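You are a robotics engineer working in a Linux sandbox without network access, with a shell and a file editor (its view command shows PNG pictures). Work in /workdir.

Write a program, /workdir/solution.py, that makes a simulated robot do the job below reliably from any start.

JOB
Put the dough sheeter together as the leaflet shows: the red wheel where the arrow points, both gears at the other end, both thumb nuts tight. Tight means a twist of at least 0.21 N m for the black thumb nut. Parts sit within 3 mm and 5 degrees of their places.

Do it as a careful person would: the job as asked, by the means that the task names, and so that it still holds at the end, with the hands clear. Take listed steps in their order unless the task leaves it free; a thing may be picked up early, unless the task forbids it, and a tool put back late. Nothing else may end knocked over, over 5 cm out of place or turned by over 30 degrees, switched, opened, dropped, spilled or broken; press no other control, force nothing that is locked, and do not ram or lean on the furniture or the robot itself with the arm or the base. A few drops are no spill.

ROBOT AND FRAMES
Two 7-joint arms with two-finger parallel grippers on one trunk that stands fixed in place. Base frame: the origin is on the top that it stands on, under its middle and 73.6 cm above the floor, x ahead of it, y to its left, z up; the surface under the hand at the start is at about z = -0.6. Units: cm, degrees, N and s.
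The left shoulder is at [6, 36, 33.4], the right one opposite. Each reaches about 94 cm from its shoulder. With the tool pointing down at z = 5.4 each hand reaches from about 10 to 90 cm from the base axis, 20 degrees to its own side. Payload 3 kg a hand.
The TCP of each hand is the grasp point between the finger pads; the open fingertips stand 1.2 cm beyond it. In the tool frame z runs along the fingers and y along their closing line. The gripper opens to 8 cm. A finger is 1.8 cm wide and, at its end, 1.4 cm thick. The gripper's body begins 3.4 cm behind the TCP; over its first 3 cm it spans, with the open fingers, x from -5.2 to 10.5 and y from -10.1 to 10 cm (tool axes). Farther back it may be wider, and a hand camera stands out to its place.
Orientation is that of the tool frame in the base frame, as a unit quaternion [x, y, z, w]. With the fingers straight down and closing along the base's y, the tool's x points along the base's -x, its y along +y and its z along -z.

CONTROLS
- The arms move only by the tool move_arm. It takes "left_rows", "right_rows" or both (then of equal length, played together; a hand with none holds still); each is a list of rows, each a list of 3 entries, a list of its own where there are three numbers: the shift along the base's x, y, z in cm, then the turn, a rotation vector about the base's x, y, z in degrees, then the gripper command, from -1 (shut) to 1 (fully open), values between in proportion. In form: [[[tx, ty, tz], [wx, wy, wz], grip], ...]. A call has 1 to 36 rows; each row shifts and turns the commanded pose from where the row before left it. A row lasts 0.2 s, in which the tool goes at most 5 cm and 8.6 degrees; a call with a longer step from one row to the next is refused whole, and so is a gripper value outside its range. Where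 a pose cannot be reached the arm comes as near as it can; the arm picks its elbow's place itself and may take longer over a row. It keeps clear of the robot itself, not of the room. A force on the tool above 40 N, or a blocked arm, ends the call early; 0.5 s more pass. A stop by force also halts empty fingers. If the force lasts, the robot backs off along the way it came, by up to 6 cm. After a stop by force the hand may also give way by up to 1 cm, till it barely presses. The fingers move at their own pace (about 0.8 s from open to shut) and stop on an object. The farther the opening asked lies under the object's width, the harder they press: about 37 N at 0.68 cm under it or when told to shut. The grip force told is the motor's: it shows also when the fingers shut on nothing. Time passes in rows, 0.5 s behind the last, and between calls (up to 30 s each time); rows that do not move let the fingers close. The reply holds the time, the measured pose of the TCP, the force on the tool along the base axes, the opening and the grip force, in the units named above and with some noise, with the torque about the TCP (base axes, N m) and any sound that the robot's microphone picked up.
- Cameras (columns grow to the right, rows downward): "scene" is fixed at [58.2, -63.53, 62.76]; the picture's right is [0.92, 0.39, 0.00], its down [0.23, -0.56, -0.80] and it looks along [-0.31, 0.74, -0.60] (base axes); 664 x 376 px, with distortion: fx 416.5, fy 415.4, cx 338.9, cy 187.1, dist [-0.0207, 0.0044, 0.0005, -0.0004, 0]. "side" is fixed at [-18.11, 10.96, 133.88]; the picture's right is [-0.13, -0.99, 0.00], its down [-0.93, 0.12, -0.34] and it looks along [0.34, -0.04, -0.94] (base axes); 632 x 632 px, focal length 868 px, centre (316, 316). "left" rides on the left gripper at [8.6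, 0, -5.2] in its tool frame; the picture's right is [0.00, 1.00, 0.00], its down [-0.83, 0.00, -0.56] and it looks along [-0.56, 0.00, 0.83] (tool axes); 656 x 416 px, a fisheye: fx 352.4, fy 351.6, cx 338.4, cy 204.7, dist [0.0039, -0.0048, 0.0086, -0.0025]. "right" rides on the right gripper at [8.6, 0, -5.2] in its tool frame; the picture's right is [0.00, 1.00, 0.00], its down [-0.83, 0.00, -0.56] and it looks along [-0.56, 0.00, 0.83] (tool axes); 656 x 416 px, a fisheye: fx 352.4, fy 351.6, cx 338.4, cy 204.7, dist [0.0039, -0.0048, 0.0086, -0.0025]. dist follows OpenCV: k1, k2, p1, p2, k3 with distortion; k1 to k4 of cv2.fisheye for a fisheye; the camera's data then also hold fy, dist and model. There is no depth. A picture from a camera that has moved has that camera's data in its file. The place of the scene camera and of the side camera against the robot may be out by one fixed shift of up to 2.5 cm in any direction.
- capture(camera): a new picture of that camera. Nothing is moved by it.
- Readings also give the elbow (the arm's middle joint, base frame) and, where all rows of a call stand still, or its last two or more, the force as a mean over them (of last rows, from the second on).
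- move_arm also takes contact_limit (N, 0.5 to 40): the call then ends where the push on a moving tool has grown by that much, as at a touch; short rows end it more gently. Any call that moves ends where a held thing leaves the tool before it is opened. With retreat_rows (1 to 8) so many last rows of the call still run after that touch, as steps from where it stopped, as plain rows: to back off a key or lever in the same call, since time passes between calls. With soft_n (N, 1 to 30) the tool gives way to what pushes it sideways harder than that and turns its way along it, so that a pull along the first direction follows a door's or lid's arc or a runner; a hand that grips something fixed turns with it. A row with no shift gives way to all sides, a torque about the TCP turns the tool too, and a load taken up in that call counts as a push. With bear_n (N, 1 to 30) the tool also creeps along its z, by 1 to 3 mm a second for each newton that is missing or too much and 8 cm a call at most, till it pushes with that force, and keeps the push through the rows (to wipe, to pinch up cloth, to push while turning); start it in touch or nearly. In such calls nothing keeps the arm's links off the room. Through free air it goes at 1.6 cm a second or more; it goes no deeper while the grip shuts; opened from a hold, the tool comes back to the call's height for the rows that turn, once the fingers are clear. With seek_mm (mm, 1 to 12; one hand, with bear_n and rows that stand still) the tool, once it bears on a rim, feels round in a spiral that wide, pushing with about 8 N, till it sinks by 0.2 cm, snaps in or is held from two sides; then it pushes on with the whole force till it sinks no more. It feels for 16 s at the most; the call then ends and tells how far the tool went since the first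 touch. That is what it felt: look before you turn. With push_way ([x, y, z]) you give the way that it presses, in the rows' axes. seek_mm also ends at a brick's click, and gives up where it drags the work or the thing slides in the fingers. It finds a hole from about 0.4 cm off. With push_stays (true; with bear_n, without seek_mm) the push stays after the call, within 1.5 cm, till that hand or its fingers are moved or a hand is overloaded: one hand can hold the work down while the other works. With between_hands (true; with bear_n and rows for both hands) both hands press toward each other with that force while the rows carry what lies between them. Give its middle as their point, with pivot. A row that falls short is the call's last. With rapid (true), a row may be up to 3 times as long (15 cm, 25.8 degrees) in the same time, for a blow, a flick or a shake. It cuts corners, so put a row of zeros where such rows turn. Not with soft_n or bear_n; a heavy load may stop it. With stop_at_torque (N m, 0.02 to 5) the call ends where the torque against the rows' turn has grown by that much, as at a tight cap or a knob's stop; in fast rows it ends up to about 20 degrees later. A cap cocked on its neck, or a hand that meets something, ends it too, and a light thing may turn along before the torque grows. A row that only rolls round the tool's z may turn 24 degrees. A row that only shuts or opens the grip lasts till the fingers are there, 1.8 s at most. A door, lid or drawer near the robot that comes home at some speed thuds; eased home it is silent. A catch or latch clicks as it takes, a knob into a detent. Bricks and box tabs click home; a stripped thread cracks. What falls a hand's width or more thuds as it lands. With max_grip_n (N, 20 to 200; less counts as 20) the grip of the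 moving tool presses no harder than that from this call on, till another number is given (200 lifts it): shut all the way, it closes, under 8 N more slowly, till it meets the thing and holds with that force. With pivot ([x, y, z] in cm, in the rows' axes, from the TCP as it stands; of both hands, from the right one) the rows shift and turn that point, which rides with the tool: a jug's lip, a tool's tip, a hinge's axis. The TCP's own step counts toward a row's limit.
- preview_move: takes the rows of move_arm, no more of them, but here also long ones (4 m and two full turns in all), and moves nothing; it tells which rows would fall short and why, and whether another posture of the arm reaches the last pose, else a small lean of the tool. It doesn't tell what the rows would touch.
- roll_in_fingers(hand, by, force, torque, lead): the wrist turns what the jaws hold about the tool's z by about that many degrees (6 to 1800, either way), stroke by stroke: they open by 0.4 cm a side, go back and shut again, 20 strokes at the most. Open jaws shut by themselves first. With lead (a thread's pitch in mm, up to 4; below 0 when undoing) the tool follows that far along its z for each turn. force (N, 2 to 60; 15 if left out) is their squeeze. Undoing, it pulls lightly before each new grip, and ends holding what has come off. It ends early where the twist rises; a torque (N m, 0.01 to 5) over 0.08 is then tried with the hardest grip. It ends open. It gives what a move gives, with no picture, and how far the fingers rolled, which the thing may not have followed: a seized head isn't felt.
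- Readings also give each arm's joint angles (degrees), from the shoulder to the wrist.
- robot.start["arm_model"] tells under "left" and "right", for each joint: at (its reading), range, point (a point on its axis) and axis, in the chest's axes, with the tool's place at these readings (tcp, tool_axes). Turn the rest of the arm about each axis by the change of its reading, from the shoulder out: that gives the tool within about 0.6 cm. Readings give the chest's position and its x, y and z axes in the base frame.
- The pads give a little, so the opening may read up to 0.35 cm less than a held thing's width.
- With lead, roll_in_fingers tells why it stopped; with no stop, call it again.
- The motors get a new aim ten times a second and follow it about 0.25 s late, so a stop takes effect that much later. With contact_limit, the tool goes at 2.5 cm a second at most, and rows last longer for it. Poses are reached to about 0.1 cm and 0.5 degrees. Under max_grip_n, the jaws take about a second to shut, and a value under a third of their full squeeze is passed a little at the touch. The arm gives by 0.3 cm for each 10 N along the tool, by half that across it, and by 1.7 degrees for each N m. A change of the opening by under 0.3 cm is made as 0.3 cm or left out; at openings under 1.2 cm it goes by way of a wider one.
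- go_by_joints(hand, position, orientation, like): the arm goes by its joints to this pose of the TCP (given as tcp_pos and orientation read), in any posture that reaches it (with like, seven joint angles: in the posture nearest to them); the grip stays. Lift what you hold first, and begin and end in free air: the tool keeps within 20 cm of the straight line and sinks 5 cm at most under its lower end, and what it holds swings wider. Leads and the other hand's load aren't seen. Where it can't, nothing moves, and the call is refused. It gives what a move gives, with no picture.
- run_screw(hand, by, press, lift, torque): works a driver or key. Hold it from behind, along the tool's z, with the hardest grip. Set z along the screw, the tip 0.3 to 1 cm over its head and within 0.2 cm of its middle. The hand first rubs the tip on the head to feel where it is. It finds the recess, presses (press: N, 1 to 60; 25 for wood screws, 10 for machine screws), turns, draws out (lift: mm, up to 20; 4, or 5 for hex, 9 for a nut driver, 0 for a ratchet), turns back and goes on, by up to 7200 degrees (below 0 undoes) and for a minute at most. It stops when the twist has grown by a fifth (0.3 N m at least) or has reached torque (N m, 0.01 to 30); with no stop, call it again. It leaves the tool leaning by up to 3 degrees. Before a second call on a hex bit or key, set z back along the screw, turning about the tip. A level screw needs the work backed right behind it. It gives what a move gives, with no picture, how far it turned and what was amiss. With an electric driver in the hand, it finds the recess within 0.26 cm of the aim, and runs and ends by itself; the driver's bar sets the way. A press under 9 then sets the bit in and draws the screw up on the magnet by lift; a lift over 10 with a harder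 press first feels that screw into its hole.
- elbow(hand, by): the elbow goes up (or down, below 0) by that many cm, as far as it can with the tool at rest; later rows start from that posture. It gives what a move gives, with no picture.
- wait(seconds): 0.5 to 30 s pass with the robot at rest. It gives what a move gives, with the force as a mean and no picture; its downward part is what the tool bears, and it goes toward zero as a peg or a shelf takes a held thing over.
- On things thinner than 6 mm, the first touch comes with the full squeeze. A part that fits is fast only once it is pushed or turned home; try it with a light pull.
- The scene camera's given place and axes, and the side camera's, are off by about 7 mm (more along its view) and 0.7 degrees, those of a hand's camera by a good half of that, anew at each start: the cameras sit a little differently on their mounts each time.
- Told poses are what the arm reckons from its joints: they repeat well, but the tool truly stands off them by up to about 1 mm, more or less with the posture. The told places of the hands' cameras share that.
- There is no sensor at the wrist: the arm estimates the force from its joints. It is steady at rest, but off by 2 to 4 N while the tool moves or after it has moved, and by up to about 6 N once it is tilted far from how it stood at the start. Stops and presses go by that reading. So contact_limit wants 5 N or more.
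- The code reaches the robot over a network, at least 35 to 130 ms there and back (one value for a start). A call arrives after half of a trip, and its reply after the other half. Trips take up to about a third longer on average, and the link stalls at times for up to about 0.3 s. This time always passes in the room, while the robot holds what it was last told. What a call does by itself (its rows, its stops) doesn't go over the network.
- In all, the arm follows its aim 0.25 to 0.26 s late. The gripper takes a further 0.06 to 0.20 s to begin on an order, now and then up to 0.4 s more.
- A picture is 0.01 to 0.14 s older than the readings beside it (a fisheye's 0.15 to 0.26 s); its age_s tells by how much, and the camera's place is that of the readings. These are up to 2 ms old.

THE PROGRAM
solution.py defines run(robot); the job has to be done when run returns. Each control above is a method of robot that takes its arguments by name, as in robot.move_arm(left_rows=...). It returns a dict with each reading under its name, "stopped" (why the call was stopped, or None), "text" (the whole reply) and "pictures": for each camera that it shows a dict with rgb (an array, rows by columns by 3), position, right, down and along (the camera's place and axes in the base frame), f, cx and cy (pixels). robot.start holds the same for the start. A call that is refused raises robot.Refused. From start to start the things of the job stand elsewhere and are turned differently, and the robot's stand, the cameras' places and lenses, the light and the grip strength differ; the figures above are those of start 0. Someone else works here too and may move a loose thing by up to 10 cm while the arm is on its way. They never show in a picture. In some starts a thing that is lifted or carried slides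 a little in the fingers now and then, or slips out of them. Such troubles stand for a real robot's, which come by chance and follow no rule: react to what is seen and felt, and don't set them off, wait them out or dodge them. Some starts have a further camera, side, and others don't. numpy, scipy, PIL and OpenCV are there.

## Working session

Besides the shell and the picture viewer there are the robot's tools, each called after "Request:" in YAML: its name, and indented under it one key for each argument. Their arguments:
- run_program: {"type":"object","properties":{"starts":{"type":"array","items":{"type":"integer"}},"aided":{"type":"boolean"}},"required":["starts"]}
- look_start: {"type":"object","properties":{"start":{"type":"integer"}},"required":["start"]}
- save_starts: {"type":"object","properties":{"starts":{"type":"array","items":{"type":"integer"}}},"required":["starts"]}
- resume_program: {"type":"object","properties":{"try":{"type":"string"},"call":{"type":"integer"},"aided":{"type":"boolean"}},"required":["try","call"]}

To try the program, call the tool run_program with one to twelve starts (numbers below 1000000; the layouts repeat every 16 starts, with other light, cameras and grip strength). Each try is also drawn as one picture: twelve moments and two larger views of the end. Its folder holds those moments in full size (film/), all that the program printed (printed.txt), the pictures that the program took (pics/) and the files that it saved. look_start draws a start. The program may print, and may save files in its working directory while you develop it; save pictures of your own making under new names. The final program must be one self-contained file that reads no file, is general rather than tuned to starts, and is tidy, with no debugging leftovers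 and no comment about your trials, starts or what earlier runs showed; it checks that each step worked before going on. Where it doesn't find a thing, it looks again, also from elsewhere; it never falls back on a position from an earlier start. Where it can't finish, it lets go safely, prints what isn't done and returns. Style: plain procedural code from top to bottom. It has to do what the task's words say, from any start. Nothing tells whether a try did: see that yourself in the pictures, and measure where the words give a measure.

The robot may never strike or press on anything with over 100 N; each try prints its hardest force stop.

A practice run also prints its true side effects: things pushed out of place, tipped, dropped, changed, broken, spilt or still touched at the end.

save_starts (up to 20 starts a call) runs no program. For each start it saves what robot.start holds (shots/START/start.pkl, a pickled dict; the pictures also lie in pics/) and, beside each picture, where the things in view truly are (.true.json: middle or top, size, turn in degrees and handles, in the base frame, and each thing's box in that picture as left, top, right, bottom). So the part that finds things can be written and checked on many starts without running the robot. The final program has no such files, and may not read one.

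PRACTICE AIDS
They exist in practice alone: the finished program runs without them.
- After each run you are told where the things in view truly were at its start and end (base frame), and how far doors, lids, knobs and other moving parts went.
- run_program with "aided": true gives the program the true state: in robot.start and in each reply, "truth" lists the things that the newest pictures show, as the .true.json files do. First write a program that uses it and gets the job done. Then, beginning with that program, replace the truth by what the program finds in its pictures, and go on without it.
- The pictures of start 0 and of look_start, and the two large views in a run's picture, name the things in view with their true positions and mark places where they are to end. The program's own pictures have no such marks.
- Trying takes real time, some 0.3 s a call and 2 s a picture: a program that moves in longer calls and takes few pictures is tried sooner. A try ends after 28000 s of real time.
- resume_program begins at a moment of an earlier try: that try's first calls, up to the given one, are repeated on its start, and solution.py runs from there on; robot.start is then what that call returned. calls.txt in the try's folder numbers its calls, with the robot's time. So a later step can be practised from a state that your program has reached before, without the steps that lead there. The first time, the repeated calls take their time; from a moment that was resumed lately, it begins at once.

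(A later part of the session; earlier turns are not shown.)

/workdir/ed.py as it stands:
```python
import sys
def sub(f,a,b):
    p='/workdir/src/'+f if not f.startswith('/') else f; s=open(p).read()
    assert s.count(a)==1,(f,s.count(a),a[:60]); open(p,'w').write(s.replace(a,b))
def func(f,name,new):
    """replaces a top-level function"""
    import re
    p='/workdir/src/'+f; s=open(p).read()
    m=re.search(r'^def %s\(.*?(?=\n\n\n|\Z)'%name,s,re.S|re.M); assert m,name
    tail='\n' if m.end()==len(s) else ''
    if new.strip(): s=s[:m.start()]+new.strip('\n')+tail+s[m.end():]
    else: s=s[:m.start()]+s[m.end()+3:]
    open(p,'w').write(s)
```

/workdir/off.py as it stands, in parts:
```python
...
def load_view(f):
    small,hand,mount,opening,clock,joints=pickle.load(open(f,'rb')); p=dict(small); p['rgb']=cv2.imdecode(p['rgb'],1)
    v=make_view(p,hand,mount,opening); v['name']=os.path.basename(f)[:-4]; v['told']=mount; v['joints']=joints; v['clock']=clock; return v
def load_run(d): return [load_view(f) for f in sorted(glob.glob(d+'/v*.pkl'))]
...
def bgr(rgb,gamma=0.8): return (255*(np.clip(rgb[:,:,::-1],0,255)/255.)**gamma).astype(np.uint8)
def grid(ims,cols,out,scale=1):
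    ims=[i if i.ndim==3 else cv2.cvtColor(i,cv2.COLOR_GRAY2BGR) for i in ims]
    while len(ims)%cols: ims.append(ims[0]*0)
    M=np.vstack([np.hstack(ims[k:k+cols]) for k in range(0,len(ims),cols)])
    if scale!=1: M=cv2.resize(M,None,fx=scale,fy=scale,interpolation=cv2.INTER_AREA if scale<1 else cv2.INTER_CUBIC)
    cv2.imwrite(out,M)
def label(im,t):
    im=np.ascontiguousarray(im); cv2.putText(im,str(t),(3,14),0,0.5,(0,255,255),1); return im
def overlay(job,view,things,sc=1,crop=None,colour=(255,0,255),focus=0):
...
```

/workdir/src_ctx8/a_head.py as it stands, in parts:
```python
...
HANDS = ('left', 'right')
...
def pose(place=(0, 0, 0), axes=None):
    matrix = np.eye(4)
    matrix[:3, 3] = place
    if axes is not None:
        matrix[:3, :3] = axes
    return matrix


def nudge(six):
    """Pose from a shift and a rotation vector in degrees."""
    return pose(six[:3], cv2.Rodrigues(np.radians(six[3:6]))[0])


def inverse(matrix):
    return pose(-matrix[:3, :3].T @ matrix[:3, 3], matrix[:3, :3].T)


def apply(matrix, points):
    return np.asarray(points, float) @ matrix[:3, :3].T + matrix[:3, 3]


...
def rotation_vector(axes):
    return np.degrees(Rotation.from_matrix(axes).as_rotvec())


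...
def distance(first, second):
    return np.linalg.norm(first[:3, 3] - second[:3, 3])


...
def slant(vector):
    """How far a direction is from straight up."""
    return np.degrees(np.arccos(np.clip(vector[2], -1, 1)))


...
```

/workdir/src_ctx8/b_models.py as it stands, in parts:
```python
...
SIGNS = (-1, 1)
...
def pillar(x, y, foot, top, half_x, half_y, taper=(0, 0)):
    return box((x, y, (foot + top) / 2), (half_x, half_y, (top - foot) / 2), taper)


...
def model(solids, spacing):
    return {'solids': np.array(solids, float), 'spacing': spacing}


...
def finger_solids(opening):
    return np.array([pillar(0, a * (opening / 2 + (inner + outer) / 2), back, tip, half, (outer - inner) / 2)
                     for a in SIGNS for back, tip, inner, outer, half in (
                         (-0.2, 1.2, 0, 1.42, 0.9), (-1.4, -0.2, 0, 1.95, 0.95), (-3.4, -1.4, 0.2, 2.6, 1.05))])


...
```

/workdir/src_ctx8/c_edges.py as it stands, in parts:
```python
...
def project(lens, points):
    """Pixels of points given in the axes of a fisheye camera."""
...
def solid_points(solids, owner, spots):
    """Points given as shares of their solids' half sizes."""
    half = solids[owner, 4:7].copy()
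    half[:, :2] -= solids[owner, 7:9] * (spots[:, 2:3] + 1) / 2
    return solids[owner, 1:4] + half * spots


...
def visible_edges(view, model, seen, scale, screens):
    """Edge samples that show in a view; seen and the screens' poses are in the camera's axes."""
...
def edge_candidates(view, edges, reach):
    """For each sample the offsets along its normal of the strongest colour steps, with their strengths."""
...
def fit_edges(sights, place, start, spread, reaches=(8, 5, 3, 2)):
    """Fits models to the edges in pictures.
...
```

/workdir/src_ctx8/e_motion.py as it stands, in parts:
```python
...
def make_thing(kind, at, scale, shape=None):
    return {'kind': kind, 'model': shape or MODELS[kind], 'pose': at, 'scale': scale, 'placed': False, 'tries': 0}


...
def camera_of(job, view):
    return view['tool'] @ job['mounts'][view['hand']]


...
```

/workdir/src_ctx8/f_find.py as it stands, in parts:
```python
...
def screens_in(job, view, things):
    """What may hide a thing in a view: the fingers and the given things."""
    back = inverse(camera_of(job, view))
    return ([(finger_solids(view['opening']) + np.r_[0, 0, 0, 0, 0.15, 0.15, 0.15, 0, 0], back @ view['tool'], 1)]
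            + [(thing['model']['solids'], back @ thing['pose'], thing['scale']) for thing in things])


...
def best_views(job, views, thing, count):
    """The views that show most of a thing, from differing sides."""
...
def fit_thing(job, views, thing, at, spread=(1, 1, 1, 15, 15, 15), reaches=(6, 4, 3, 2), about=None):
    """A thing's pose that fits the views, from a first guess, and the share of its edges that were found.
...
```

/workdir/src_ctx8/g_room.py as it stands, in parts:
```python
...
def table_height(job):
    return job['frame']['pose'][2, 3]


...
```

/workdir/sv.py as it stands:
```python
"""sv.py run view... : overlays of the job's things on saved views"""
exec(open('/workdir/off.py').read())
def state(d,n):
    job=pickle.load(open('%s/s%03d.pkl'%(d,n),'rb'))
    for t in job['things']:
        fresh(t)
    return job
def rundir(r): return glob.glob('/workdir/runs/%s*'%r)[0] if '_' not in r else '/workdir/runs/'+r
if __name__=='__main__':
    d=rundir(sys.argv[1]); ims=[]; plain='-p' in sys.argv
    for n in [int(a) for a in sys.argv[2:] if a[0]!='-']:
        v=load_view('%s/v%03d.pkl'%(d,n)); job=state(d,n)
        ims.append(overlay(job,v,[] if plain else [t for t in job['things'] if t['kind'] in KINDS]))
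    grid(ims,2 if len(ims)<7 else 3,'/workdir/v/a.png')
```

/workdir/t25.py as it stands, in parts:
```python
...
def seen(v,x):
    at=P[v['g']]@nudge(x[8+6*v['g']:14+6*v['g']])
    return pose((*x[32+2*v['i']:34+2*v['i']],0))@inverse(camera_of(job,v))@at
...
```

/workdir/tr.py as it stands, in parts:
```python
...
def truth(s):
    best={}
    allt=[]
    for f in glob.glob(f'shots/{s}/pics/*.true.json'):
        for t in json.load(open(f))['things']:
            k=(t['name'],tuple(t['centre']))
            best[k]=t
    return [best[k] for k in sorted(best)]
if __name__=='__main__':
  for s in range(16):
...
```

```bash
cd /workdir && export OMP_NUM_THREADS=1 && cat > t45.py <<'E'
exec(open('/workdir/sv.py').read().split("if __name__")[0])
ims=[]
for d in sorted(glob.glob('/workdir/runs/026_*')):
    job=state(d,22); v=load_view(d+'/v003.pkl' ); v2=load_view(d+'/v010.pkl')
    for v in (v,v2):
        t=make_thing('f',v['tool'],1.0,model(finger_solids(v['opening']),0.25))
        im=overlay(job,v,[t],sc=2); c=v['lens']['centre'].astype(int)*2
        im=np.hstack([im[c[1]+170:c[1]+380,c[0]-400:c[0]-200],im[c[1]+170:c[1]+380,c[0]+200:c[0]+400]])
        ims.append(label(im,d[-2:]+v['hand']))
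grid(ims,4,'v/a.png')
E
python3 t45.py
```

```text
(no output)
```

View /workdir/v/a.png

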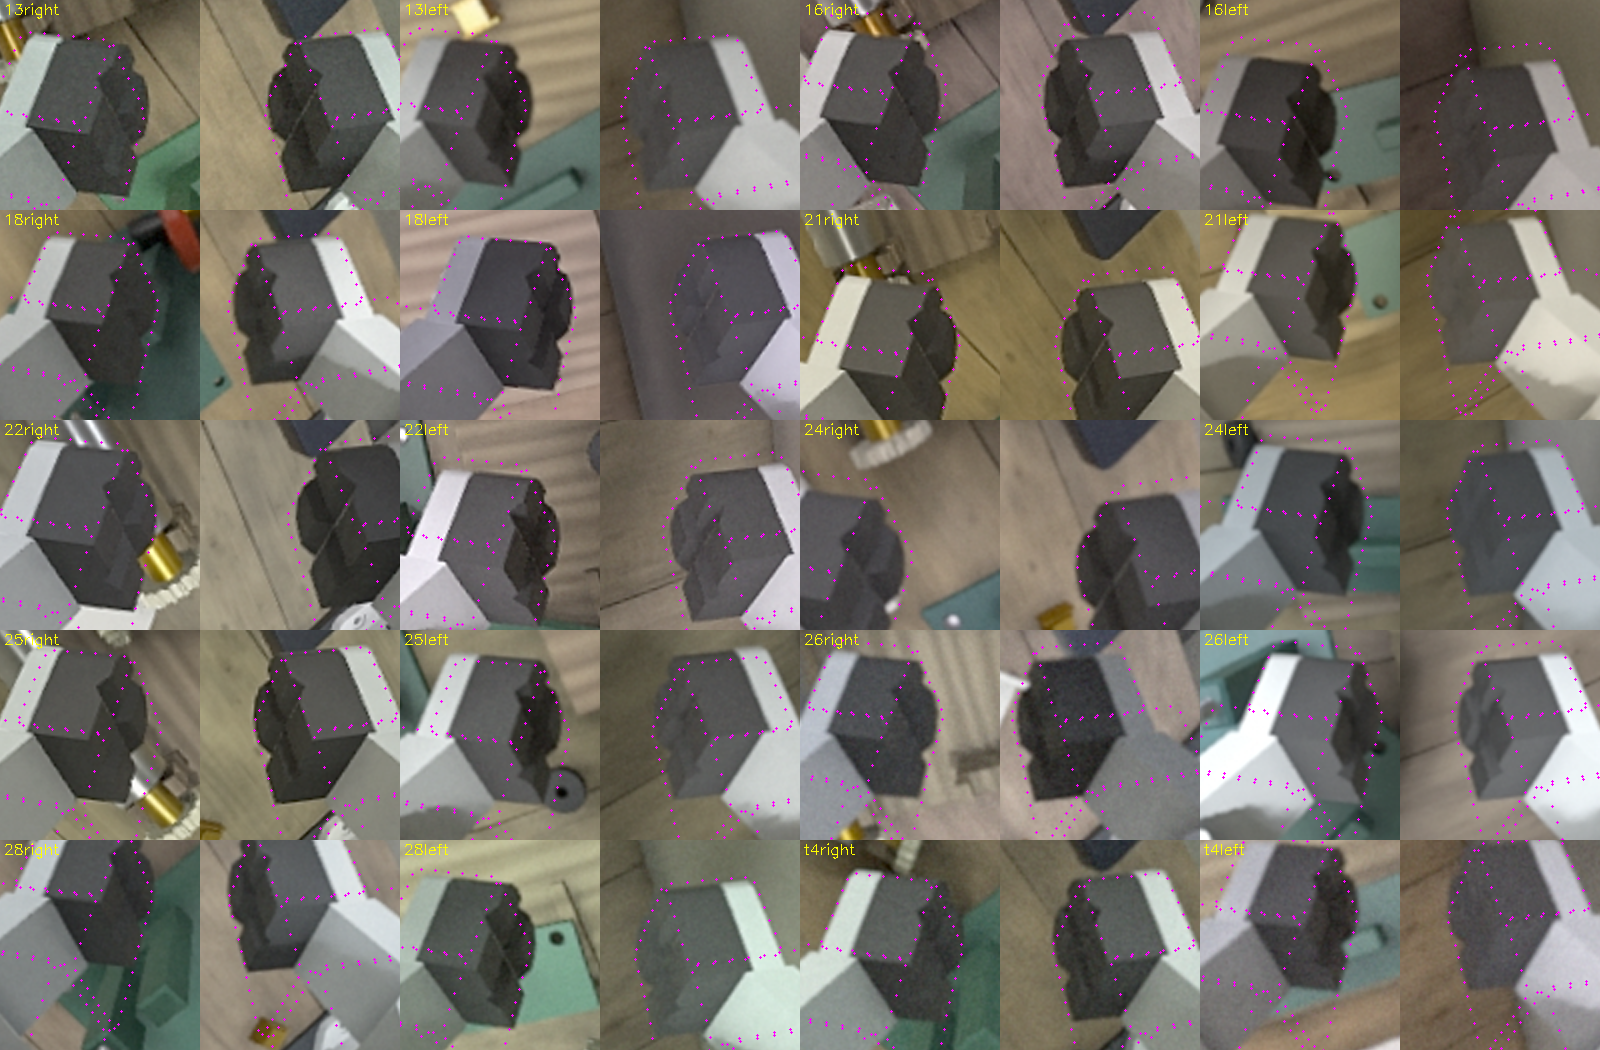

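```bash
cd /workdir && export OMP_NUM_THREADS=1 && cat > t46.py <<'E'
exec(open('/workdir/sv.py').read().split("if __name__")[0])
d='/workdir/runs/026_start21'
V=load_run(d); ims=[]
for hand in HANDS:
  by={}
  for v in V:
    if v['hand']==hand: by.setdefault(round(v['opening'],1),[]).append(v)
  print(hand,{k:len(x) for k,x in by.items()})
  for k in sorted(by,key=lambda k:-len(by[k]))[:2]:
    m=np.median([v['rgb'] for v in by[k]],0); ims.append(label(cv2.resize(bgr(m,0.6)[270:,130:560],None,fx=3,fy=3,interpolation=cv2.INTER_CUBIC),hand+str(k)))
grid(ims,1,'v/a.png',0.8)
E
python3 t46.py
```

```text
left {8.0: 12, 5.8: 4, 3.8: 8, 4.5: 8, 2.5: 2, 0.4: 4, 1.3: 5}
right {8.0: 12, 3.4: 4, 2.1: 16, 2.8: 23, 4.1: 6, 3.3: 2, 1.3: 9, 2.0: 4, 4.3: 6, 4.2: 9, 4.7: 2, 3.5: 2, 4.6: 2, 2.4: 2, 0.4: 4}
```

View /workdir/v/a.png

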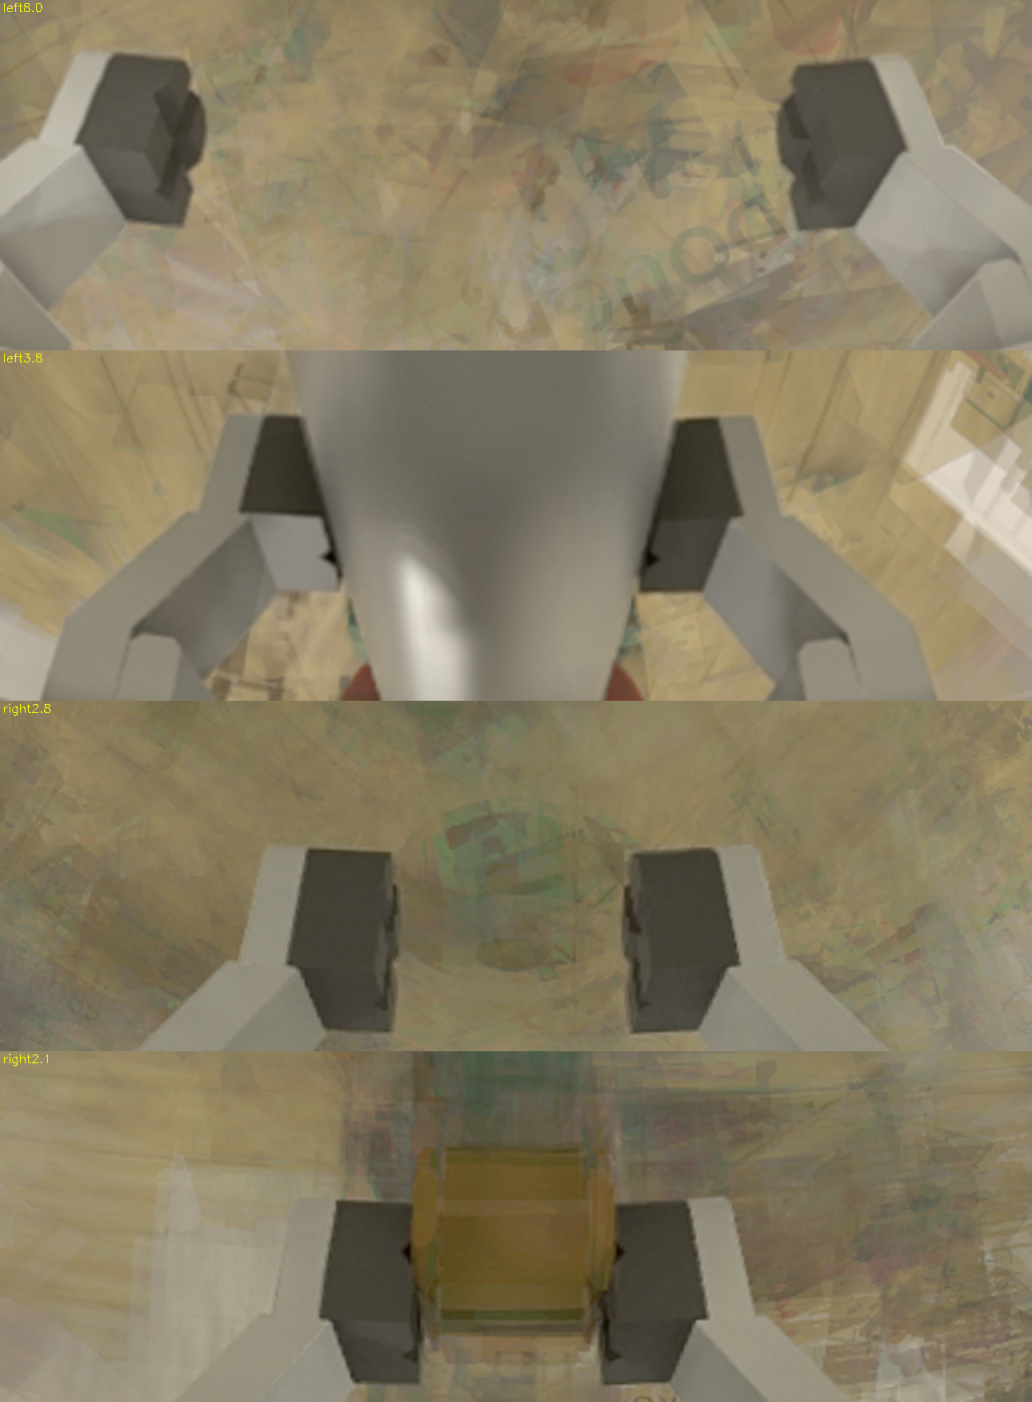

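```bash
cd /workdir && export OMP_NUM_THREADS=1 && cat tr.py | head -30; cat > t47.py <<'E'
exec(open('/workdir/sv.py').read().split("if __name__")[0])
import re
def early(d):
    V=[load_view('%s/v%03d.pkl'%(d,n)) for n in range(1,21)]
    job=state(d,22); return job,V
def median_view(V,hand):
    W=[v for v in V if v['hand']==hand]; return {**W[0],'image':np.median([v['image'] for v in W],0),'rgb':np.median([v['rgb'] for v in W],0).astype(np.uint8)}
def pads(o,p):
    xf,xb,t0,t1,t2,z0,z1=p
    return np.array([pillar((xf+xb)/2,a*(o/2+(i+j)/2),z0,z1,(xf-xb)/2,(j-i)/2) for a in SIGNS for i,j in ((t0,t1-0.001),)]+[pillar((xf+xb)/2,a*(o/2+t2-0.02),z0,z1,(xf-xb)/2,0.02) for a in SIGNS][:0],float)
def fit_pads(job,v,p):
    p=np.array(p,float); seen=inverse(job['mounts'][v['hand']]); free=[1,2,3,5,6]; dy=0
    for reach in (12,8,5,3,2,2):
        S=seen@pose((0,dy,0))
        m=model(pads(v['opening'],p),0.08); e=visible_edges(v,m,S,1,[]); off,st=edge_candidates(v,e,reach)
        def res(q,d): return ((project(v['lens'],apply(seen@pose((0,d,0)),solid_points(pads(v['opening'],q),e['owner'],e['spots'])))-e['pixels'])*e['normal']).sum(1)
        J=np.array([res(p+np.eye(7)[k]*1e-3,dy)/1e-3 for k in free]+[res(p,dy+1e-3)/1e-3]).T; ch=np.zeros(6)
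        for w in np.geomspace(reach*.6,max(.6,reach*.2),6):
            miss=off-(J@ch)[:,None]; pull=st**2*np.exp(-.5*(miss/w)**2); pull=pull/(pull.sum(1,keepdims=True)+.15)*st
            ch+=np.linalg.solve(J.T@(J*pull.sum(1)[:,None])+np.eye(6)*100,J.T@(pull*miss).sum(1))
        p[free]+=ch[:5]; dy+=ch[5]
    return p,dy
if __name__=='__main__':
  R=[];ims=[]
  for d in sorted(glob.glob('/workdir/runs/026_*')+glob.glob('/workdir/runs/021_*')):
    job,V=early(d)
    for hand in HANDS:
        v=median_view(V,hand); p,dy=fit_pads(job,v,(0.9,-0.9,0,0.95,1.42,-0.55,1.15)); print(d[-7:],hand,p,round(dy,2)); R.append(p)
        t=make_thing('f',v['tool']@pose((0,dy,0)),1.0,model(pads(v['opening'],p),0.15)); im=overlay(job,v,[t],sc=2); c=v['lens']['centre'].astype(int)*2
        ims.append(label(np.hstack([im[c[1]+170:c[1]+380,c[0]-400:c[0]-200],im[c[1]+170:c[1]+380,c[0]+200:c[0]+400]]),d[-2:]+hand))
  print(np.median(R,0),np.mean(R,0),np.std(R,0)); grid(ims[:16],4,'v/a.png')
E
python3 t47.py
```

```text
import json,glob,pickle
def truth(s):
    best={}
    allt=[]
    for f in glob.glob(f'shots/{s}/pics/*.true.json'):
        for t in json.load(open(f))['things']:
            k=(t['name'],tuple(t['centre']))
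            best[k]=t
    return [best[k] for k in sorted(best)]
if __name__=='__main__':
  for s in range(16):
    st=pickle.load(open(f'shots/{s}/start.pkl','rb'))
    print('==',s,st['left_tcp_pos'],st['right_tcp_pos'],list(st['pictures']))
    for t in truth(s):
        print('  ',t['name'][:12].ljust(12),*t['centre'],'|',*t['size'],'|',t['yaw'],t['tilt'],'|',*t['foot_top_z'])
_start0 left [ 0.9  -1.    0.06  0.9   1.42 -0.29  1.09] 0.03
_start0 right [ 0.9  -0.93  0.02  0.91  1.42 -0.27  1.18] -0.04
_start1 left [ 0.9  -0.45 -0.25  0.78  1.42 -0.61  1.2 ] -0.02
_start1 right [ 0.9  -0.87 -0.05  0.83  1.42 -0.21  1.22] -0.0
start11 left [ 0.9  -0.98  0.08  0.93  1.42 -0.32  1.11] 0.03
start11 right [ 0.9  -0.9   0.01  0.91  1.42 -0.33  1.13] -0.06
start13 left [ 0.9  -0.95 -0.03  0.8   1.42 -0.32  1.06] 0.02
start13 right [ 0.9  -0.91 -0.06  0.8   1.42 -0.26  1.15] 0.0
start14 left [ 0.9  -1.    0.05  0.92  1.42 -0.53  0.88] -0.06
start14 right [ 0.9  -0.88 -0.02  0.89  1.42 -0.47  0.99] 0.0
start15 left [ 0.9  -0.98  0.06  0.92  1.42 -0.44  0.95] 0.06
start15 right [ 0.9  -0.98  0.1   0.98  1.42 -0.4   1.03] -0.03
_start2 left [ 0.9  -1.    0.07  0.93  1.42 -0.41  1.01] -0.04
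_start2 right [ 0.9  -1.    0.08  0.94  1.42 -0.4   1.01] -0.03
_start3 left [ 0.9  -0.93 -0.    0.86  1.42 -0.32  1.1 ] 0.05
_start3 right [ 0.9  -0.87 -0.03  0.86  1.42 -0.38  1.03] 0.02
_start4 left [ 0.9  -0.97  0.02  0.85  1.42 -0.33  1.03] -0.07
_start4 right [ 0.9  -0.9   0.02  0.92  1.42 -0.32  1.12] -0.02
_start7 left [ 0.9  -0.91 -0.03  0.85  1.42 -0.32  1.15] 0.04
_start7 right [ 0.9  -0.85 -0.04  0.86  1.42 -0.4   1.04] 0.12
start13 left [ 0.9  -0.52 -0.17  0.86  1.42 -0.31  1.08] 0.14
start13 right [ 0.9  -0.89 -0.03  0.86  1.42 -0.3   1.15] 0.07
start16 left [ 0.9  -1.    0.11  0.99  1.42 -0.62  0.85] -0.04
start16 right [ 0.9  -0.9   0.01  0.91  1.42 -0.65  0.8 ] -0.01
start18 left [ 0.9  -1.01  0.1   0.97  1.42 -0.26  1.2 ] -0.0
start18 right [ 0.9  -1.02  0.11  0.97  1.42 -0.34  1.09] 0.02
start21 left [ 0.9  -1.    0.05  0.89  1.42 -0.44  0.93] 0.03
start21 right [ 0.9  -0.88  0.01  0.93  1.42 -0.52  0.97] 0.03
start22 left [ 0.9  -0.96  0.01  0.88  1.42 -0.46  0.98] 0.11
start22 right [ 0.9  -0.89  0.04  0.97  1.42 -0.41  1.09] 0.07
start24 left [ 0.9  -1.04  0.11  0.96  1.42 -0.42  1.  ] -0.05
start24 right [ 0.9  -0.79 -0.05  0.87  1.42 -0.53  0.96] -0.05
start25 left [ 0.9  -1.01  0.17  1.07  1.42 -0.11  1.34] -0.05
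start25 right [ 0.9  -0.98  0.15  1.08  1.42 -0.26  1.24] -0.11
start26 left [ 0.9  -0.99  0.08  0.93  1.42 -0.47  0.92] 0.03
start26 right [ 0.9  -1.    0.09  0.94  1.42 -0.47  0.92] 0.01
start28 left [ 0.9  -0.96 -0.02  0.83  1.42 -0.3   1.11] 0.05
start28 right [ 0.9  -1.01  0.04  0.88  1.42 -0.18  1.17] 0.01
_start4 left [ 0.9  -0.88 -0.01  0.86  1.42 -0.22  1.15] 0.01
_start4 right [ 0.9  -0.95  0.04  0.9   1.42 -0.18  1.23] 0.02
[ 0.9  -0.95  0.02  0.9   1.42 -0.33  1.08] [ 0.9  -0.92  0.02  0.9   1.42 -0.37  1.07] [0.   0.12 0.08 0.06 0.   0.12 0.12]
```

View /workdir/v/a.png

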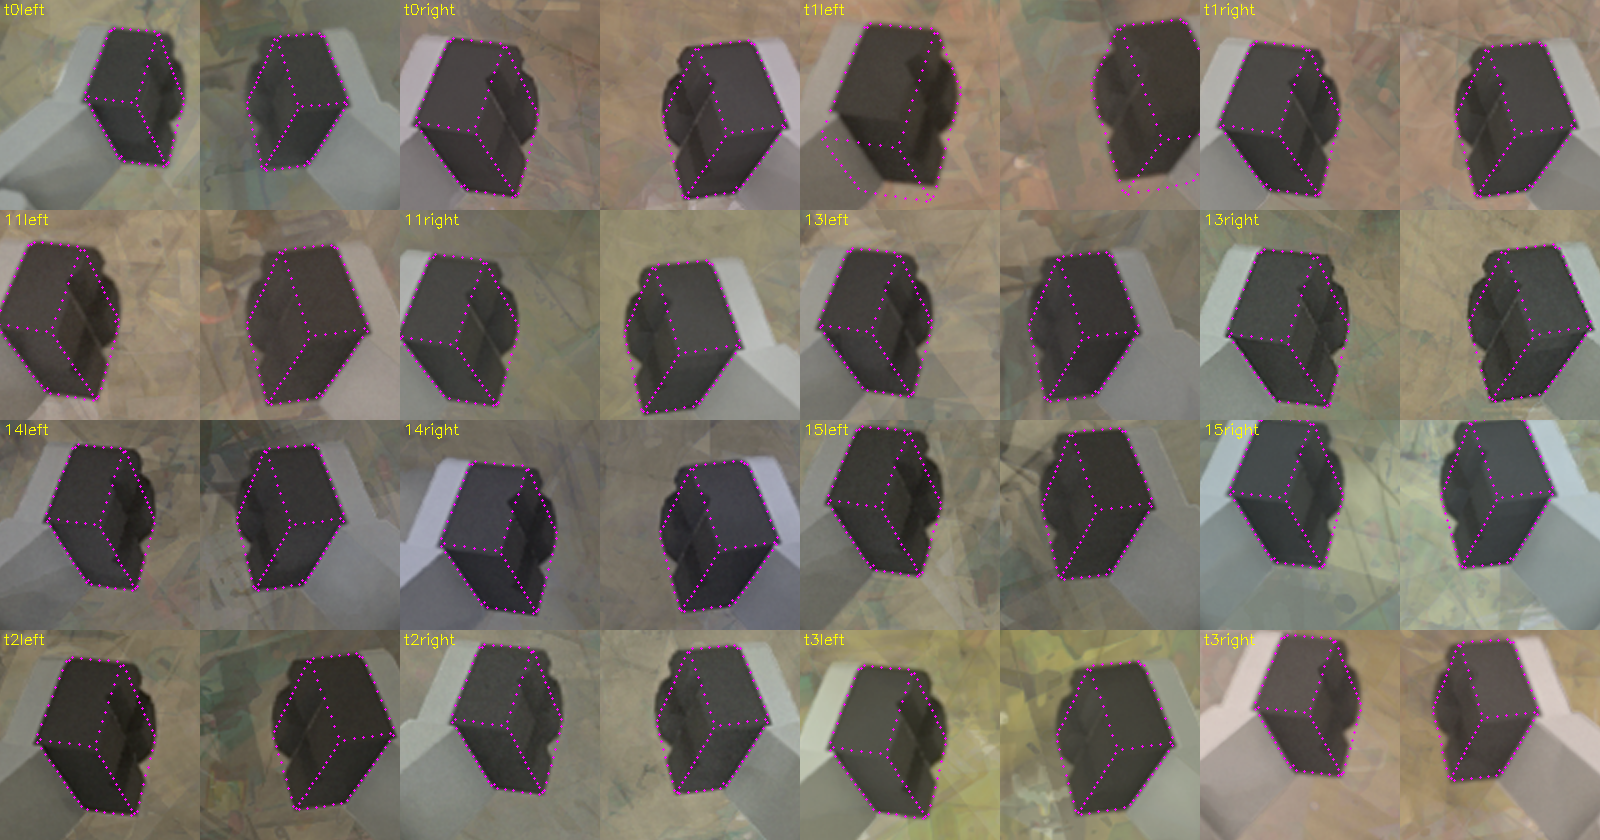

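Request:
save_starts:
  starts: [16,18,21,22,24,25,26,28]

```text
shots/16: start.pkl, pics/000_scene.true.json, pics/000_right.true.json, pics/000_left.true.json, pics/000_side.true.json
shots/18: start.pkl, pics/000_scene.true.json, pics/000_right.true.json, pics/000_left.true.json, pics/000_side.true.json
shots/21: start.pkl, pics/000_scene.true.json, pics/000_right.true.json, pics/000_left.true.json, pics/000_side.true.json
shots/22: start.pkl, pics/000_scene.true.json, pics/000_right.true.json, pics/000_left.true.json, pics/000_side.true.json
shots/24: start.pkl, pics/000_scene.true.json, pics/000_right.true.json, pics/000_left.true.json, pics/000_side.true.json
shots/25: start.pkl, pics/000_scene.true.json, pics/000_right.true.json, pics/000_left.true.json, pics/000_side.true.json
shots/26: start.pkl, pics/000_scene.true.json, pics/000_right.true.json, pics/000_left.true.json, pics/000_side.true.json
shots/28: start.pkl, pics/000_scene.true.json, pics/000_right.true.json, pics/000_left.true.json, pics/000_side.true.json
```

```bash
cd /workdir && export OMP_NUM_THREADS=1 && python3 - <<'E'
from ed import *
func('f_find.py','calibrate','''
def pad_sight(job, hand):
    """A hand's finger pads in the median of its pictures, in which all else is blurred away."""
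    views = [view for view in job['views'] if view['hand'] == hand]
    pads = model([pillar(0, a * (views[0]['opening'] / 2 + PAD[0] / 2), PAD[1], PAD[2], PAD[3], PAD[0] / 2) for a in SIGNS], 0.1)
    return {**views[0], 'image': np.median([view['image'] for view in views[::2]], 0)}, pads, []


PAD = [0.88, -0.35, 1.08, 0.9]


def calibrate(job, views, reaches, pads=()):
    """Fits the frame's pose and size, and how the cameras truly sit on the hands; pads are sights of the fingers."""
    frame, told = job['frame'], job['told mounts']
    start = frame['pose']
    before = [np.r_[off[:3, 3], rotation_vector(off[:3, :3])]
              for off in (inverse(told[hand]) @ job['mounts'][hand] for hand in HANDS)]

    def unpack(values):
        mounts = {hand: told[hand] @ nudge(before[side] + values[7 + 6 * side:13 + 6 * side])
                  for side, hand in enumerate(HANDS)}
        return start @ nudge(values[:6]), frame['scale'] + values[6] / 10, mounts

    def place(values):
        at, scale, mounts = unpack(values)
        return ([(inverse(view['tool'] @ mounts[view['hand']]) @ at, scale) for view in views]
                + [(inverse(mounts[view['hand']]), 1) for view, _, _ in pads])

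    sights = [(view, frame['model'], screens_in(job, view, [])) for view in views] + list(pads)
    spread = [1, 1, 1, 0.1, 0.1, 3, 0.4] + [0.15, 0.15, 0.3, 0.3, 0.3, 0.3] * 2
    values, share, _ = fit_edges(sights, place, np.zeros(19), spread, reaches)
    frame['pose'], frame['scale'], job['mounts'] = unpack(values)
    return share
''')
E
cat > t48.py <<'E'
exec(open('/workdir/t47.py').read().split("if __name__=='__main__':\n  R")[0])
if len(sys.argv)>1: PAD[:]=eval(sys.argv[1])
R=[]
for d in sorted(glob.glob('/workdir/runs/026_*')+glob.glob('/workdir/runs/021_*')):
    s=int(d.split('start')[-1]); job,V=early(d); job['views']=V; T=truth(s); job['things']=[job['frame']]
    z=np.median([t['foot_top_z'][0] for t in T if t['name'] in('white feed plate','sheeter parts board','roller rest')])
    use=V[12:]+best_views(job,V[:12],job['frame'],4); P=[pad_sight(job,h) for h in HANDS]
    z0=table_height(job)-z; m0=dict(job['mounts']); f0=job['frame']['pose']; s0=job['frame']['scale']
    sh0=fit_thing(job,use,job['frame'],f0,[1e-3]*6,(2,))[1]
    a=calibrate(job,[],(16,12,8,5,3),P)
    b=calibrate(job,use,(8,5,4,3,2,2),P)
    sh1=fit_thing(job,use,job['frame'],job['frame']['pose'],[1e-3]*6,(2,))[1]
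    sp=[fit_edges([p],lambda v:[(inverse(job['mounts'][p[0]['hand']]),1)],[0],[1],(2,))[1] for p in P]
    z1=table_height(job)-z
    off=[inverse(job['told mounts'][h])@job['mounts'][h] for h in HANDS]
    print(s,'z %.2f -> %.2f'%(z0,z1),'share %.3f %.3f pads %.2f %.2f %.2f'%(sh0,sh1,a,*sp),(job['frame']['pose']-f0)[:2,3],round(job['frame']['scale']-s0,3),[(job['mounts'][h]@inverse(m0[h]))[:3,3] for h in HANDS])
    R.append([z0,z1,sh0,sh1,np.mean(sp),*np.mean([np.r_[o[:3,3],rotation_vector(o[:3,:3])] for o in off],0)])
np.set_printoptions(precision=3); print(np.mean(R,0),np.std(R,0))
E
python3 t48.py
```

```text
0 z -0.01 -> 0.01 share 0.561 0.560 pads 0.49 0.46 0.49 [ 0. -0.] 0.0 [array([ 0.  , -0.02, -0.02]), array([-0.03,  0.03, -0.06])]
1 z 0.04 -> 0.01 share 0.548 0.544 pads 0.46 0.35 0.49 [ 0.   -0.02] 0.007 [array([ 0.11, -0.  , -0.21]), array([ 0.09, -0.  , -0.19])]
11 z 0.00 -> 0.05 share 0.502 0.499 pads 0.47 0.45 0.45 [0. 0.] -0.002 [array([-0.06, -0.03,  0.02]), array([-0.05,  0.05, -0.  ])]
13 z 0.18 -> 0.10 share 0.539 0.535 pads 0.47 0.45 0.45 [ 0.01 -0.01] 0.006 [array([ 0.13, -0.02, -0.09]), array([ 0.11, -0.  , -0.14])]
14 z 0.14 -> 0.11 share 0.540 0.532 pads 0.48 0.35 0.45 [-0.01  0.01] -0.004 [array([-0.05,  0.04,  0.19]), array([-0.01, -0.01,  0.13])]
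15 z 0.02 -> 0.05 share 0.567 0.561 pads 0.47 0.39 0.42 [-0. -0.] -0.006 [array([-0.06, -0.05,  0.15]), array([-0.08,  0.01,  0.14])]
2 z 0.02 -> 0.02 share 0.545 0.541 pads 0.47 0.44 0.43 [-0.01  0.01] -0.004 [array([-0.05,  0.04,  0.11]), array([-0.06,  0.01,  0.11])]
3 z 0.02 -> -0.01 share 0.547 0.545 pads 0.47 0.43 0.44 [0. 0.] 0.001 [array([ 0.04, -0.04, -0.04]), array([ 0.04, -0.01, -0.  ])]
4 z 0.04 -> 0.05 share 0.488 0.488 pads 0.44 0.40 0.43 [-0. -0.] -0.0 [array([ 0.04,  0.05, -0.  ]), array([-0.03,  0.01, -0.  ])]
7 z 0.01 -> -0.01 share 0.525 0.519 pads 0.46 0.41 0.34 [-0. -0.] 0.001 [array([ 0.04, -0.03, -0.03]), array([ 0.03, -0.09,  0.01])]
13 z 0.13 -> 0.13 share 0.514 0.506 pads 0.49 0.43 0.45 [0. 0.] 0.002 [array([ 0.04, -0.11, -0.05]), array([ 0.03, -0.06, -0.07])]
16 z 0.25 -> 0.29 share 0.525 0.511 pads 0.49 0.44 0.44 [-0.01  0.03] -0.011 [array([-0.16,  0.03,  0.35]), array([-0.07, -0.  ,  0.32])]
18 z -0.11 -> -0.02 share 0.563 0.560 pads 0.46 0.42 0.42 [-0.01  0.01] -0.005 [array([-0.11,  0.01,  0.01]), array([-0.11, -0.02,  0.08])]
21 z 0.03 -> 0.05 share 0.553 0.547 pads 0.47 0.41 0.45 [ 0. -0.] -0.005 [array([-0.04, -0.02,  0.15]), array([-0.06, -0.03,  0.18])]
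22 z 0.01 -> 0.04 share 0.560 0.553 pads 0.48 0.38 0.32 [ 0.   -0.01] -0.004 [array([-0.01, -0.1 ,  0.11]), array([-0.07, -0.04,  0.09])]
24 z 0.13 -> 0.12 share 0.520 0.515 pads 0.45 0.40 0.37 [0. 0.] -0.005 [array([-0.08,  0.04,  0.15]), array([-0.01,  0.05,  0.16])]
25 z -0.42 -> -0.39 share 0.539 0.539 pads 0.48 0.20 0.38 [-0. -0.] 0.0 [array([-0.01,  0.03, -0.05]), array([-0.02,  0.01, -0.02])]
26 z -0.05 -> -0.12 share 0.508 0.499 pads 0.45 0.38 0.39 [-0.    0.02] -0.003 [array([-0.03, -0.01,  0.16]), array([-0.02, -0.02,  0.17])]
28 z 0.05 -> 0.04 share 0.586 0.581 pads 0.47 0.44 0.44 [0.02 0.  ] 0.004 [array([ 0.08, -0.04, -0.09]), array([ 0.05, -0.01, -0.13])]
4 z -0.00 -> 0.04 share 0.470 0.469 pads 0.46 0.43 0.45 [ 0.01 -0.01] 0.003 [array([ 0.04, -0.01, -0.13]), array([-0.  , -0.01, -0.14])]
[ 0.024  0.029  0.535  0.53   0.415  0.016 -0.101  0.175 -0.313  0.123 -0.065] [0.129 0.125 0.028 0.028 0.041 0.165 0.158 0.34  0.242 0.169 0.166]
```

```bash
cd /workdir && export OMP_NUM_THREADS=1 && cat > t49.py <<'E'
exec(open('/workdir/t47.py').read().split("if __name__=='__main__':\n  R")[0])
import copy
def cal(job,views,pads,reaches,zs=1,free=1):
    frame,told=job['frame'],job['told mounts']; start=frame['pose']; m0=dict(job['mounts'])
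    def unpack(v): return start@nudge(v[:6]),frame['scale']+v[6]/10,{h:m0[h]@nudge(v[7+6*i:13+6*i]) for i,h in enumerate(HANDS)}
    def place(v):
        at,sc,m=unpack(v); return [(inverse(w['tool']@m[w['hand']])@at,sc) for w in views]+[(inverse(m[w['hand']]),1) for w,_,_ in pads]
    S=[(v,frame['model'],screens_in(job,v,[])) for v in views]+list(pads)
    v,sh,C=fit_edges(S,place,np.zeros(19),[1,1,zs,.1,.1,3,.4]+list(np.array([.15,.15,.3,.3,.3,.3])*free)*2,reaches)
    frame['pose'],frame['scale'],job['mounts']=unpack(v); return sh,np.sqrt(np.diag(C))
def show(tag,job,z,r):
    off=[inverse(job['told mounts'][h])@job['mounts'][h] for h in HANDS]
    print('  ',tag,'dz %.2f share %.3f sd z %.3f scale %.3f'%(table_height(job)-z,r[0],r[1][2],job['frame']['scale']),*[np.r_[o[:3,3],rotation_vector(o[:3,:3])] for o in off])
if __name__=='__main__':
 for s in map(int,sys.argv[1:]):
    d='/workdir/runs/026_start%d'%s; job,V=early(d); job['views']=V; T=truth(s); job['things']=[job['frame']]
    z=np.median([t['foot_top_z'][0] for t in T if t['name'] in('white feed plate','sheeter parts board','roller rest')])
    print(s,z,[t['size'] for t in T if 'roller' in t['name'] or 'bridge' in t['name']],[(round(slant(-v['tool'][:3,2])),round(distance(camera_of(job,v),job['frame']['pose']))) for v in V[12:]])
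    use=V[12:]+best_views(job,V[:12],job['frame'],12); P=[pad_sight(job,h) for h in HANDS]
    show('as is',job,z,cal(job,use,[],(2,2)))
    for k in range(3): show('free',job,z,cal(job,use,[],(8,5,3,2,2),free=3))
    cal(job,[],P,(16,12,8,5,3))
    for k in range(3): show('pads',job,z,cal(job,use,P,(8,5,3,2,2),free=3))
    job['frame']['pose'][2,3]=z
    for k in range(2): show('true z',job,z,cal(job,use,P,(8,5,3,2,2),zs=1e-4,free=3))
E
python3 t49.py 25 16 18
```

```text
25 -0.4 [[16.9, 5.8, 2.8], [17.5, 4.1, 4.1], [21.8, 7.3, 7.3]] [(17, 33), (16, 34), (15, 31), (15, 31), (1, 33), (17, 34), (16, 32), (15, 33)]
   as is dz -0.22 share 0.552 sd z 0.009 scale 1.004 [-0.24 -0.29 -0.03 -0.54  0.55 -0.02] [ 0.05  0.08  0.31 -0.29  0.19  0.11]
   free dz -0.19 share 0.554 sd z 0.009 scale 1.004 [-0.23 -0.27 -0.05 -0.54  0.53 -0.  ] [ 0.07  0.13  0.3  -0.24  0.16  0.08]
   free dz -0.19 share 0.554 sd z 0.009 scale 1.004 [-0.23 -0.27 -0.05 -0.53  0.53 -0.  ] [ 0.07  0.13  0.3  -0.24  0.16  0.08]
   free dz -0.19 share 0.554 sd z 0.009 scale 1.004 [-0.23 -0.27 -0.05 -0.53  0.53 -0.  ] [ 0.07  0.13  0.3  -0.24  0.16  0.08]
   pads dz -0.15 share 0.547 sd z 0.006 scale 1.004 [-0.22 -0.23 -0.08 -0.5   0.5   0.01] [ 0.1   0.15  0.31 -0.23  0.12  0.05]
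   pads dz -0.15 share 0.547 sd z 0.006 scale 1.004 [-0.21 -0.23 -0.08 -0.5   0.5   0.01] [ 0.1   0.16  0.31 -0.23  0.12  0.05]
   pads dz -0.15 share 0.547 sd z 0.006 scale 1.004 [-0.21 -0.23 -0.08 -0.5   0.5   0.01] [ 0.1   0.16  0.31 -0.23  0.12  0.05]
   true z dz -0.00 share 0.532 sd z 0.000 scale 1.000 [-0.15 -0.15 -0.08 -0.46  0.37  0.06] [ 0.09  0.18  0.34 -0.3   0.19  0.  ]
   true z dz -0.00 share 0.532 sd z 0.000 scale 1.000 [-0.15 -0.15 -0.08 -0.46  0.37  0.06] [ 0.09  0.18  0.34 -0.3   0.19  0.  ]
16 -0.6 [[17.0, 5.9, 2.8], [17.6, 4.1, 4.1], [21.8, 7.3, 7.3]] [(17, 33), (17, 33), (15, 31), (15, 33), (17, 32), (17, 34), (16, 33), (16, 32)]
   as is dz 0.25 share 0.544 sd z 0.008 scale 1.002 [ 0.15 -0.58  0.08 -0.97  0.29 -0.35] [ 0.26  0.16 -0.03  0.13  0.22  0.12]
   free dz 0.25 share 0.544 sd z 0.008 scale 1.002 [ 0.15 -0.59  0.08 -0.97  0.29 -0.35] [ 0.26  0.17 -0.03  0.13  0.22  0.12]
   free dz 0.25 share 0.544 sd z 0.008 scale 1.002 [ 0.15 -0.58  0.08 -0.97  0.29 -0.35] [ 0.26  0.17 -0.03  0.13  0.22  0.12]
   free dz 0.25 share 0.544 sd z 0.008 scale 1.002 [ 0.15 -0.58  0.08 -0.97  0.29 -0.35] [ 0.26  0.17 -0.03  0.13  0.22  0.12]
   pads dz 0.23 share 0.532 sd z 0.007 scale 1.002 [ 0.2  -0.62  0.15 -1.01  0.2  -0.37] [0.25 0.13 0.02 0.09 0.25 0.13]
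   pads dz 0.23 share 0.532 sd z 0.007 scale 1.002 [ 0.19 -0.61  0.14 -1.    0.22 -0.36] [0.26 0.15 0.02 0.12 0.23 0.13]
   pads dz 0.23 share 0.532 sd z 0.007 scale 1.002 [ 0.19 -0.61  0.14 -1.    0.22 -0.36] [0.26 0.16 0.01 0.13 0.23 0.12]
   true z dz 0.00 share 0.513 sd z 0.000 scale 1.003 [ 0.27 -0.75  0.34 -1.08  0.11 -0.43] [ 0.19 -0.06  0.16 -0.05  0.29  0.23]
   true z dz 0.00 share 0.513 sd z 0.000 scale 1.004 [ 0.27 -0.74  0.34 -1.08  0.11 -0.43] [ 0.19 -0.06  0.16 -0.05  0.28  0.23]
18 -0.4 [[16.7, 5.8, 2.8], [17.3, 4.0, 4.0], [18.9, 15.9, 5.1], [21.5, 7.2, 7.2]] [(17, 33), (17, 33), (15, 30), (15, 33), (0, 32), (0, 33), (16, 33), (16, 31)]
   as is dz -0.07 share 0.576 sd z 0.008 scale 0.988 [-0.29 -0.24  0.07 -0.87 -0.24  0.03] [ 0.35 -0.18 -0.48 -0.07 -0.17  0.2 ]
   free dz -0.07 share 0.576 sd z 0.008 scale 0.988 [-0.29 -0.24  0.07 -0.87 -0.24  0.03] [ 0.35 -0.17 -0.48 -0.07 -0.17  0.2 ]
   free dz -0.07 share 0.576 sd z 0.008 scale 0.988 [-0.29 -0.24  0.07 -0.87 -0.24  0.03] [ 0.35 -0.17 -0.48 -0.07 -0.17  0.2 ]
   free dz -0.07 share 0.576 sd z 0.008 scale 0.988 [-0.29 -0.24  0.07 -0.87 -0.24  0.03] [ 0.35 -0.17 -0.48 -0.07 -0.17  0.2 ]
   pads dz -0.10 share 0.565 sd z 0.006 scale 0.987 [-0.28 -0.27  0.13 -0.87 -0.27  0.01] [ 0.34 -0.22 -0.41 -0.11 -0.14  0.22]
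   pads dz -0.10 share 0.565 sd z 0.006 scale 0.987 [-0.28 -0.26  0.13 -0.87 -0.27  0.01] [ 0.34 -0.22 -0.41 -0.11 -0.14  0.22]
   pads dz -0.10 share 0.565 sd z 0.006 scale 0.987 [-0.28 -0.26  0.13 -0.87 -0.27  0.01] [ 0.34 -0.22 -0.41 -0.11 -0.14  0.22]
   true z dz -0.00 share 0.561 sd z 0.000 scale 0.985 [-0.25 -0.23  0.1  -0.89 -0.32  0.04] [ 0.29 -0.17 -0.41 -0.08 -0.06  0.18]
   true z dz -0.00 share 0.560 sd z 0.000 scale 0.985 [-0.25 -0.23  0.1  -0.89 -0.32  0.04] [ 0.3  -0.17 -0.41 -0.08 -0.06  0.18]
```

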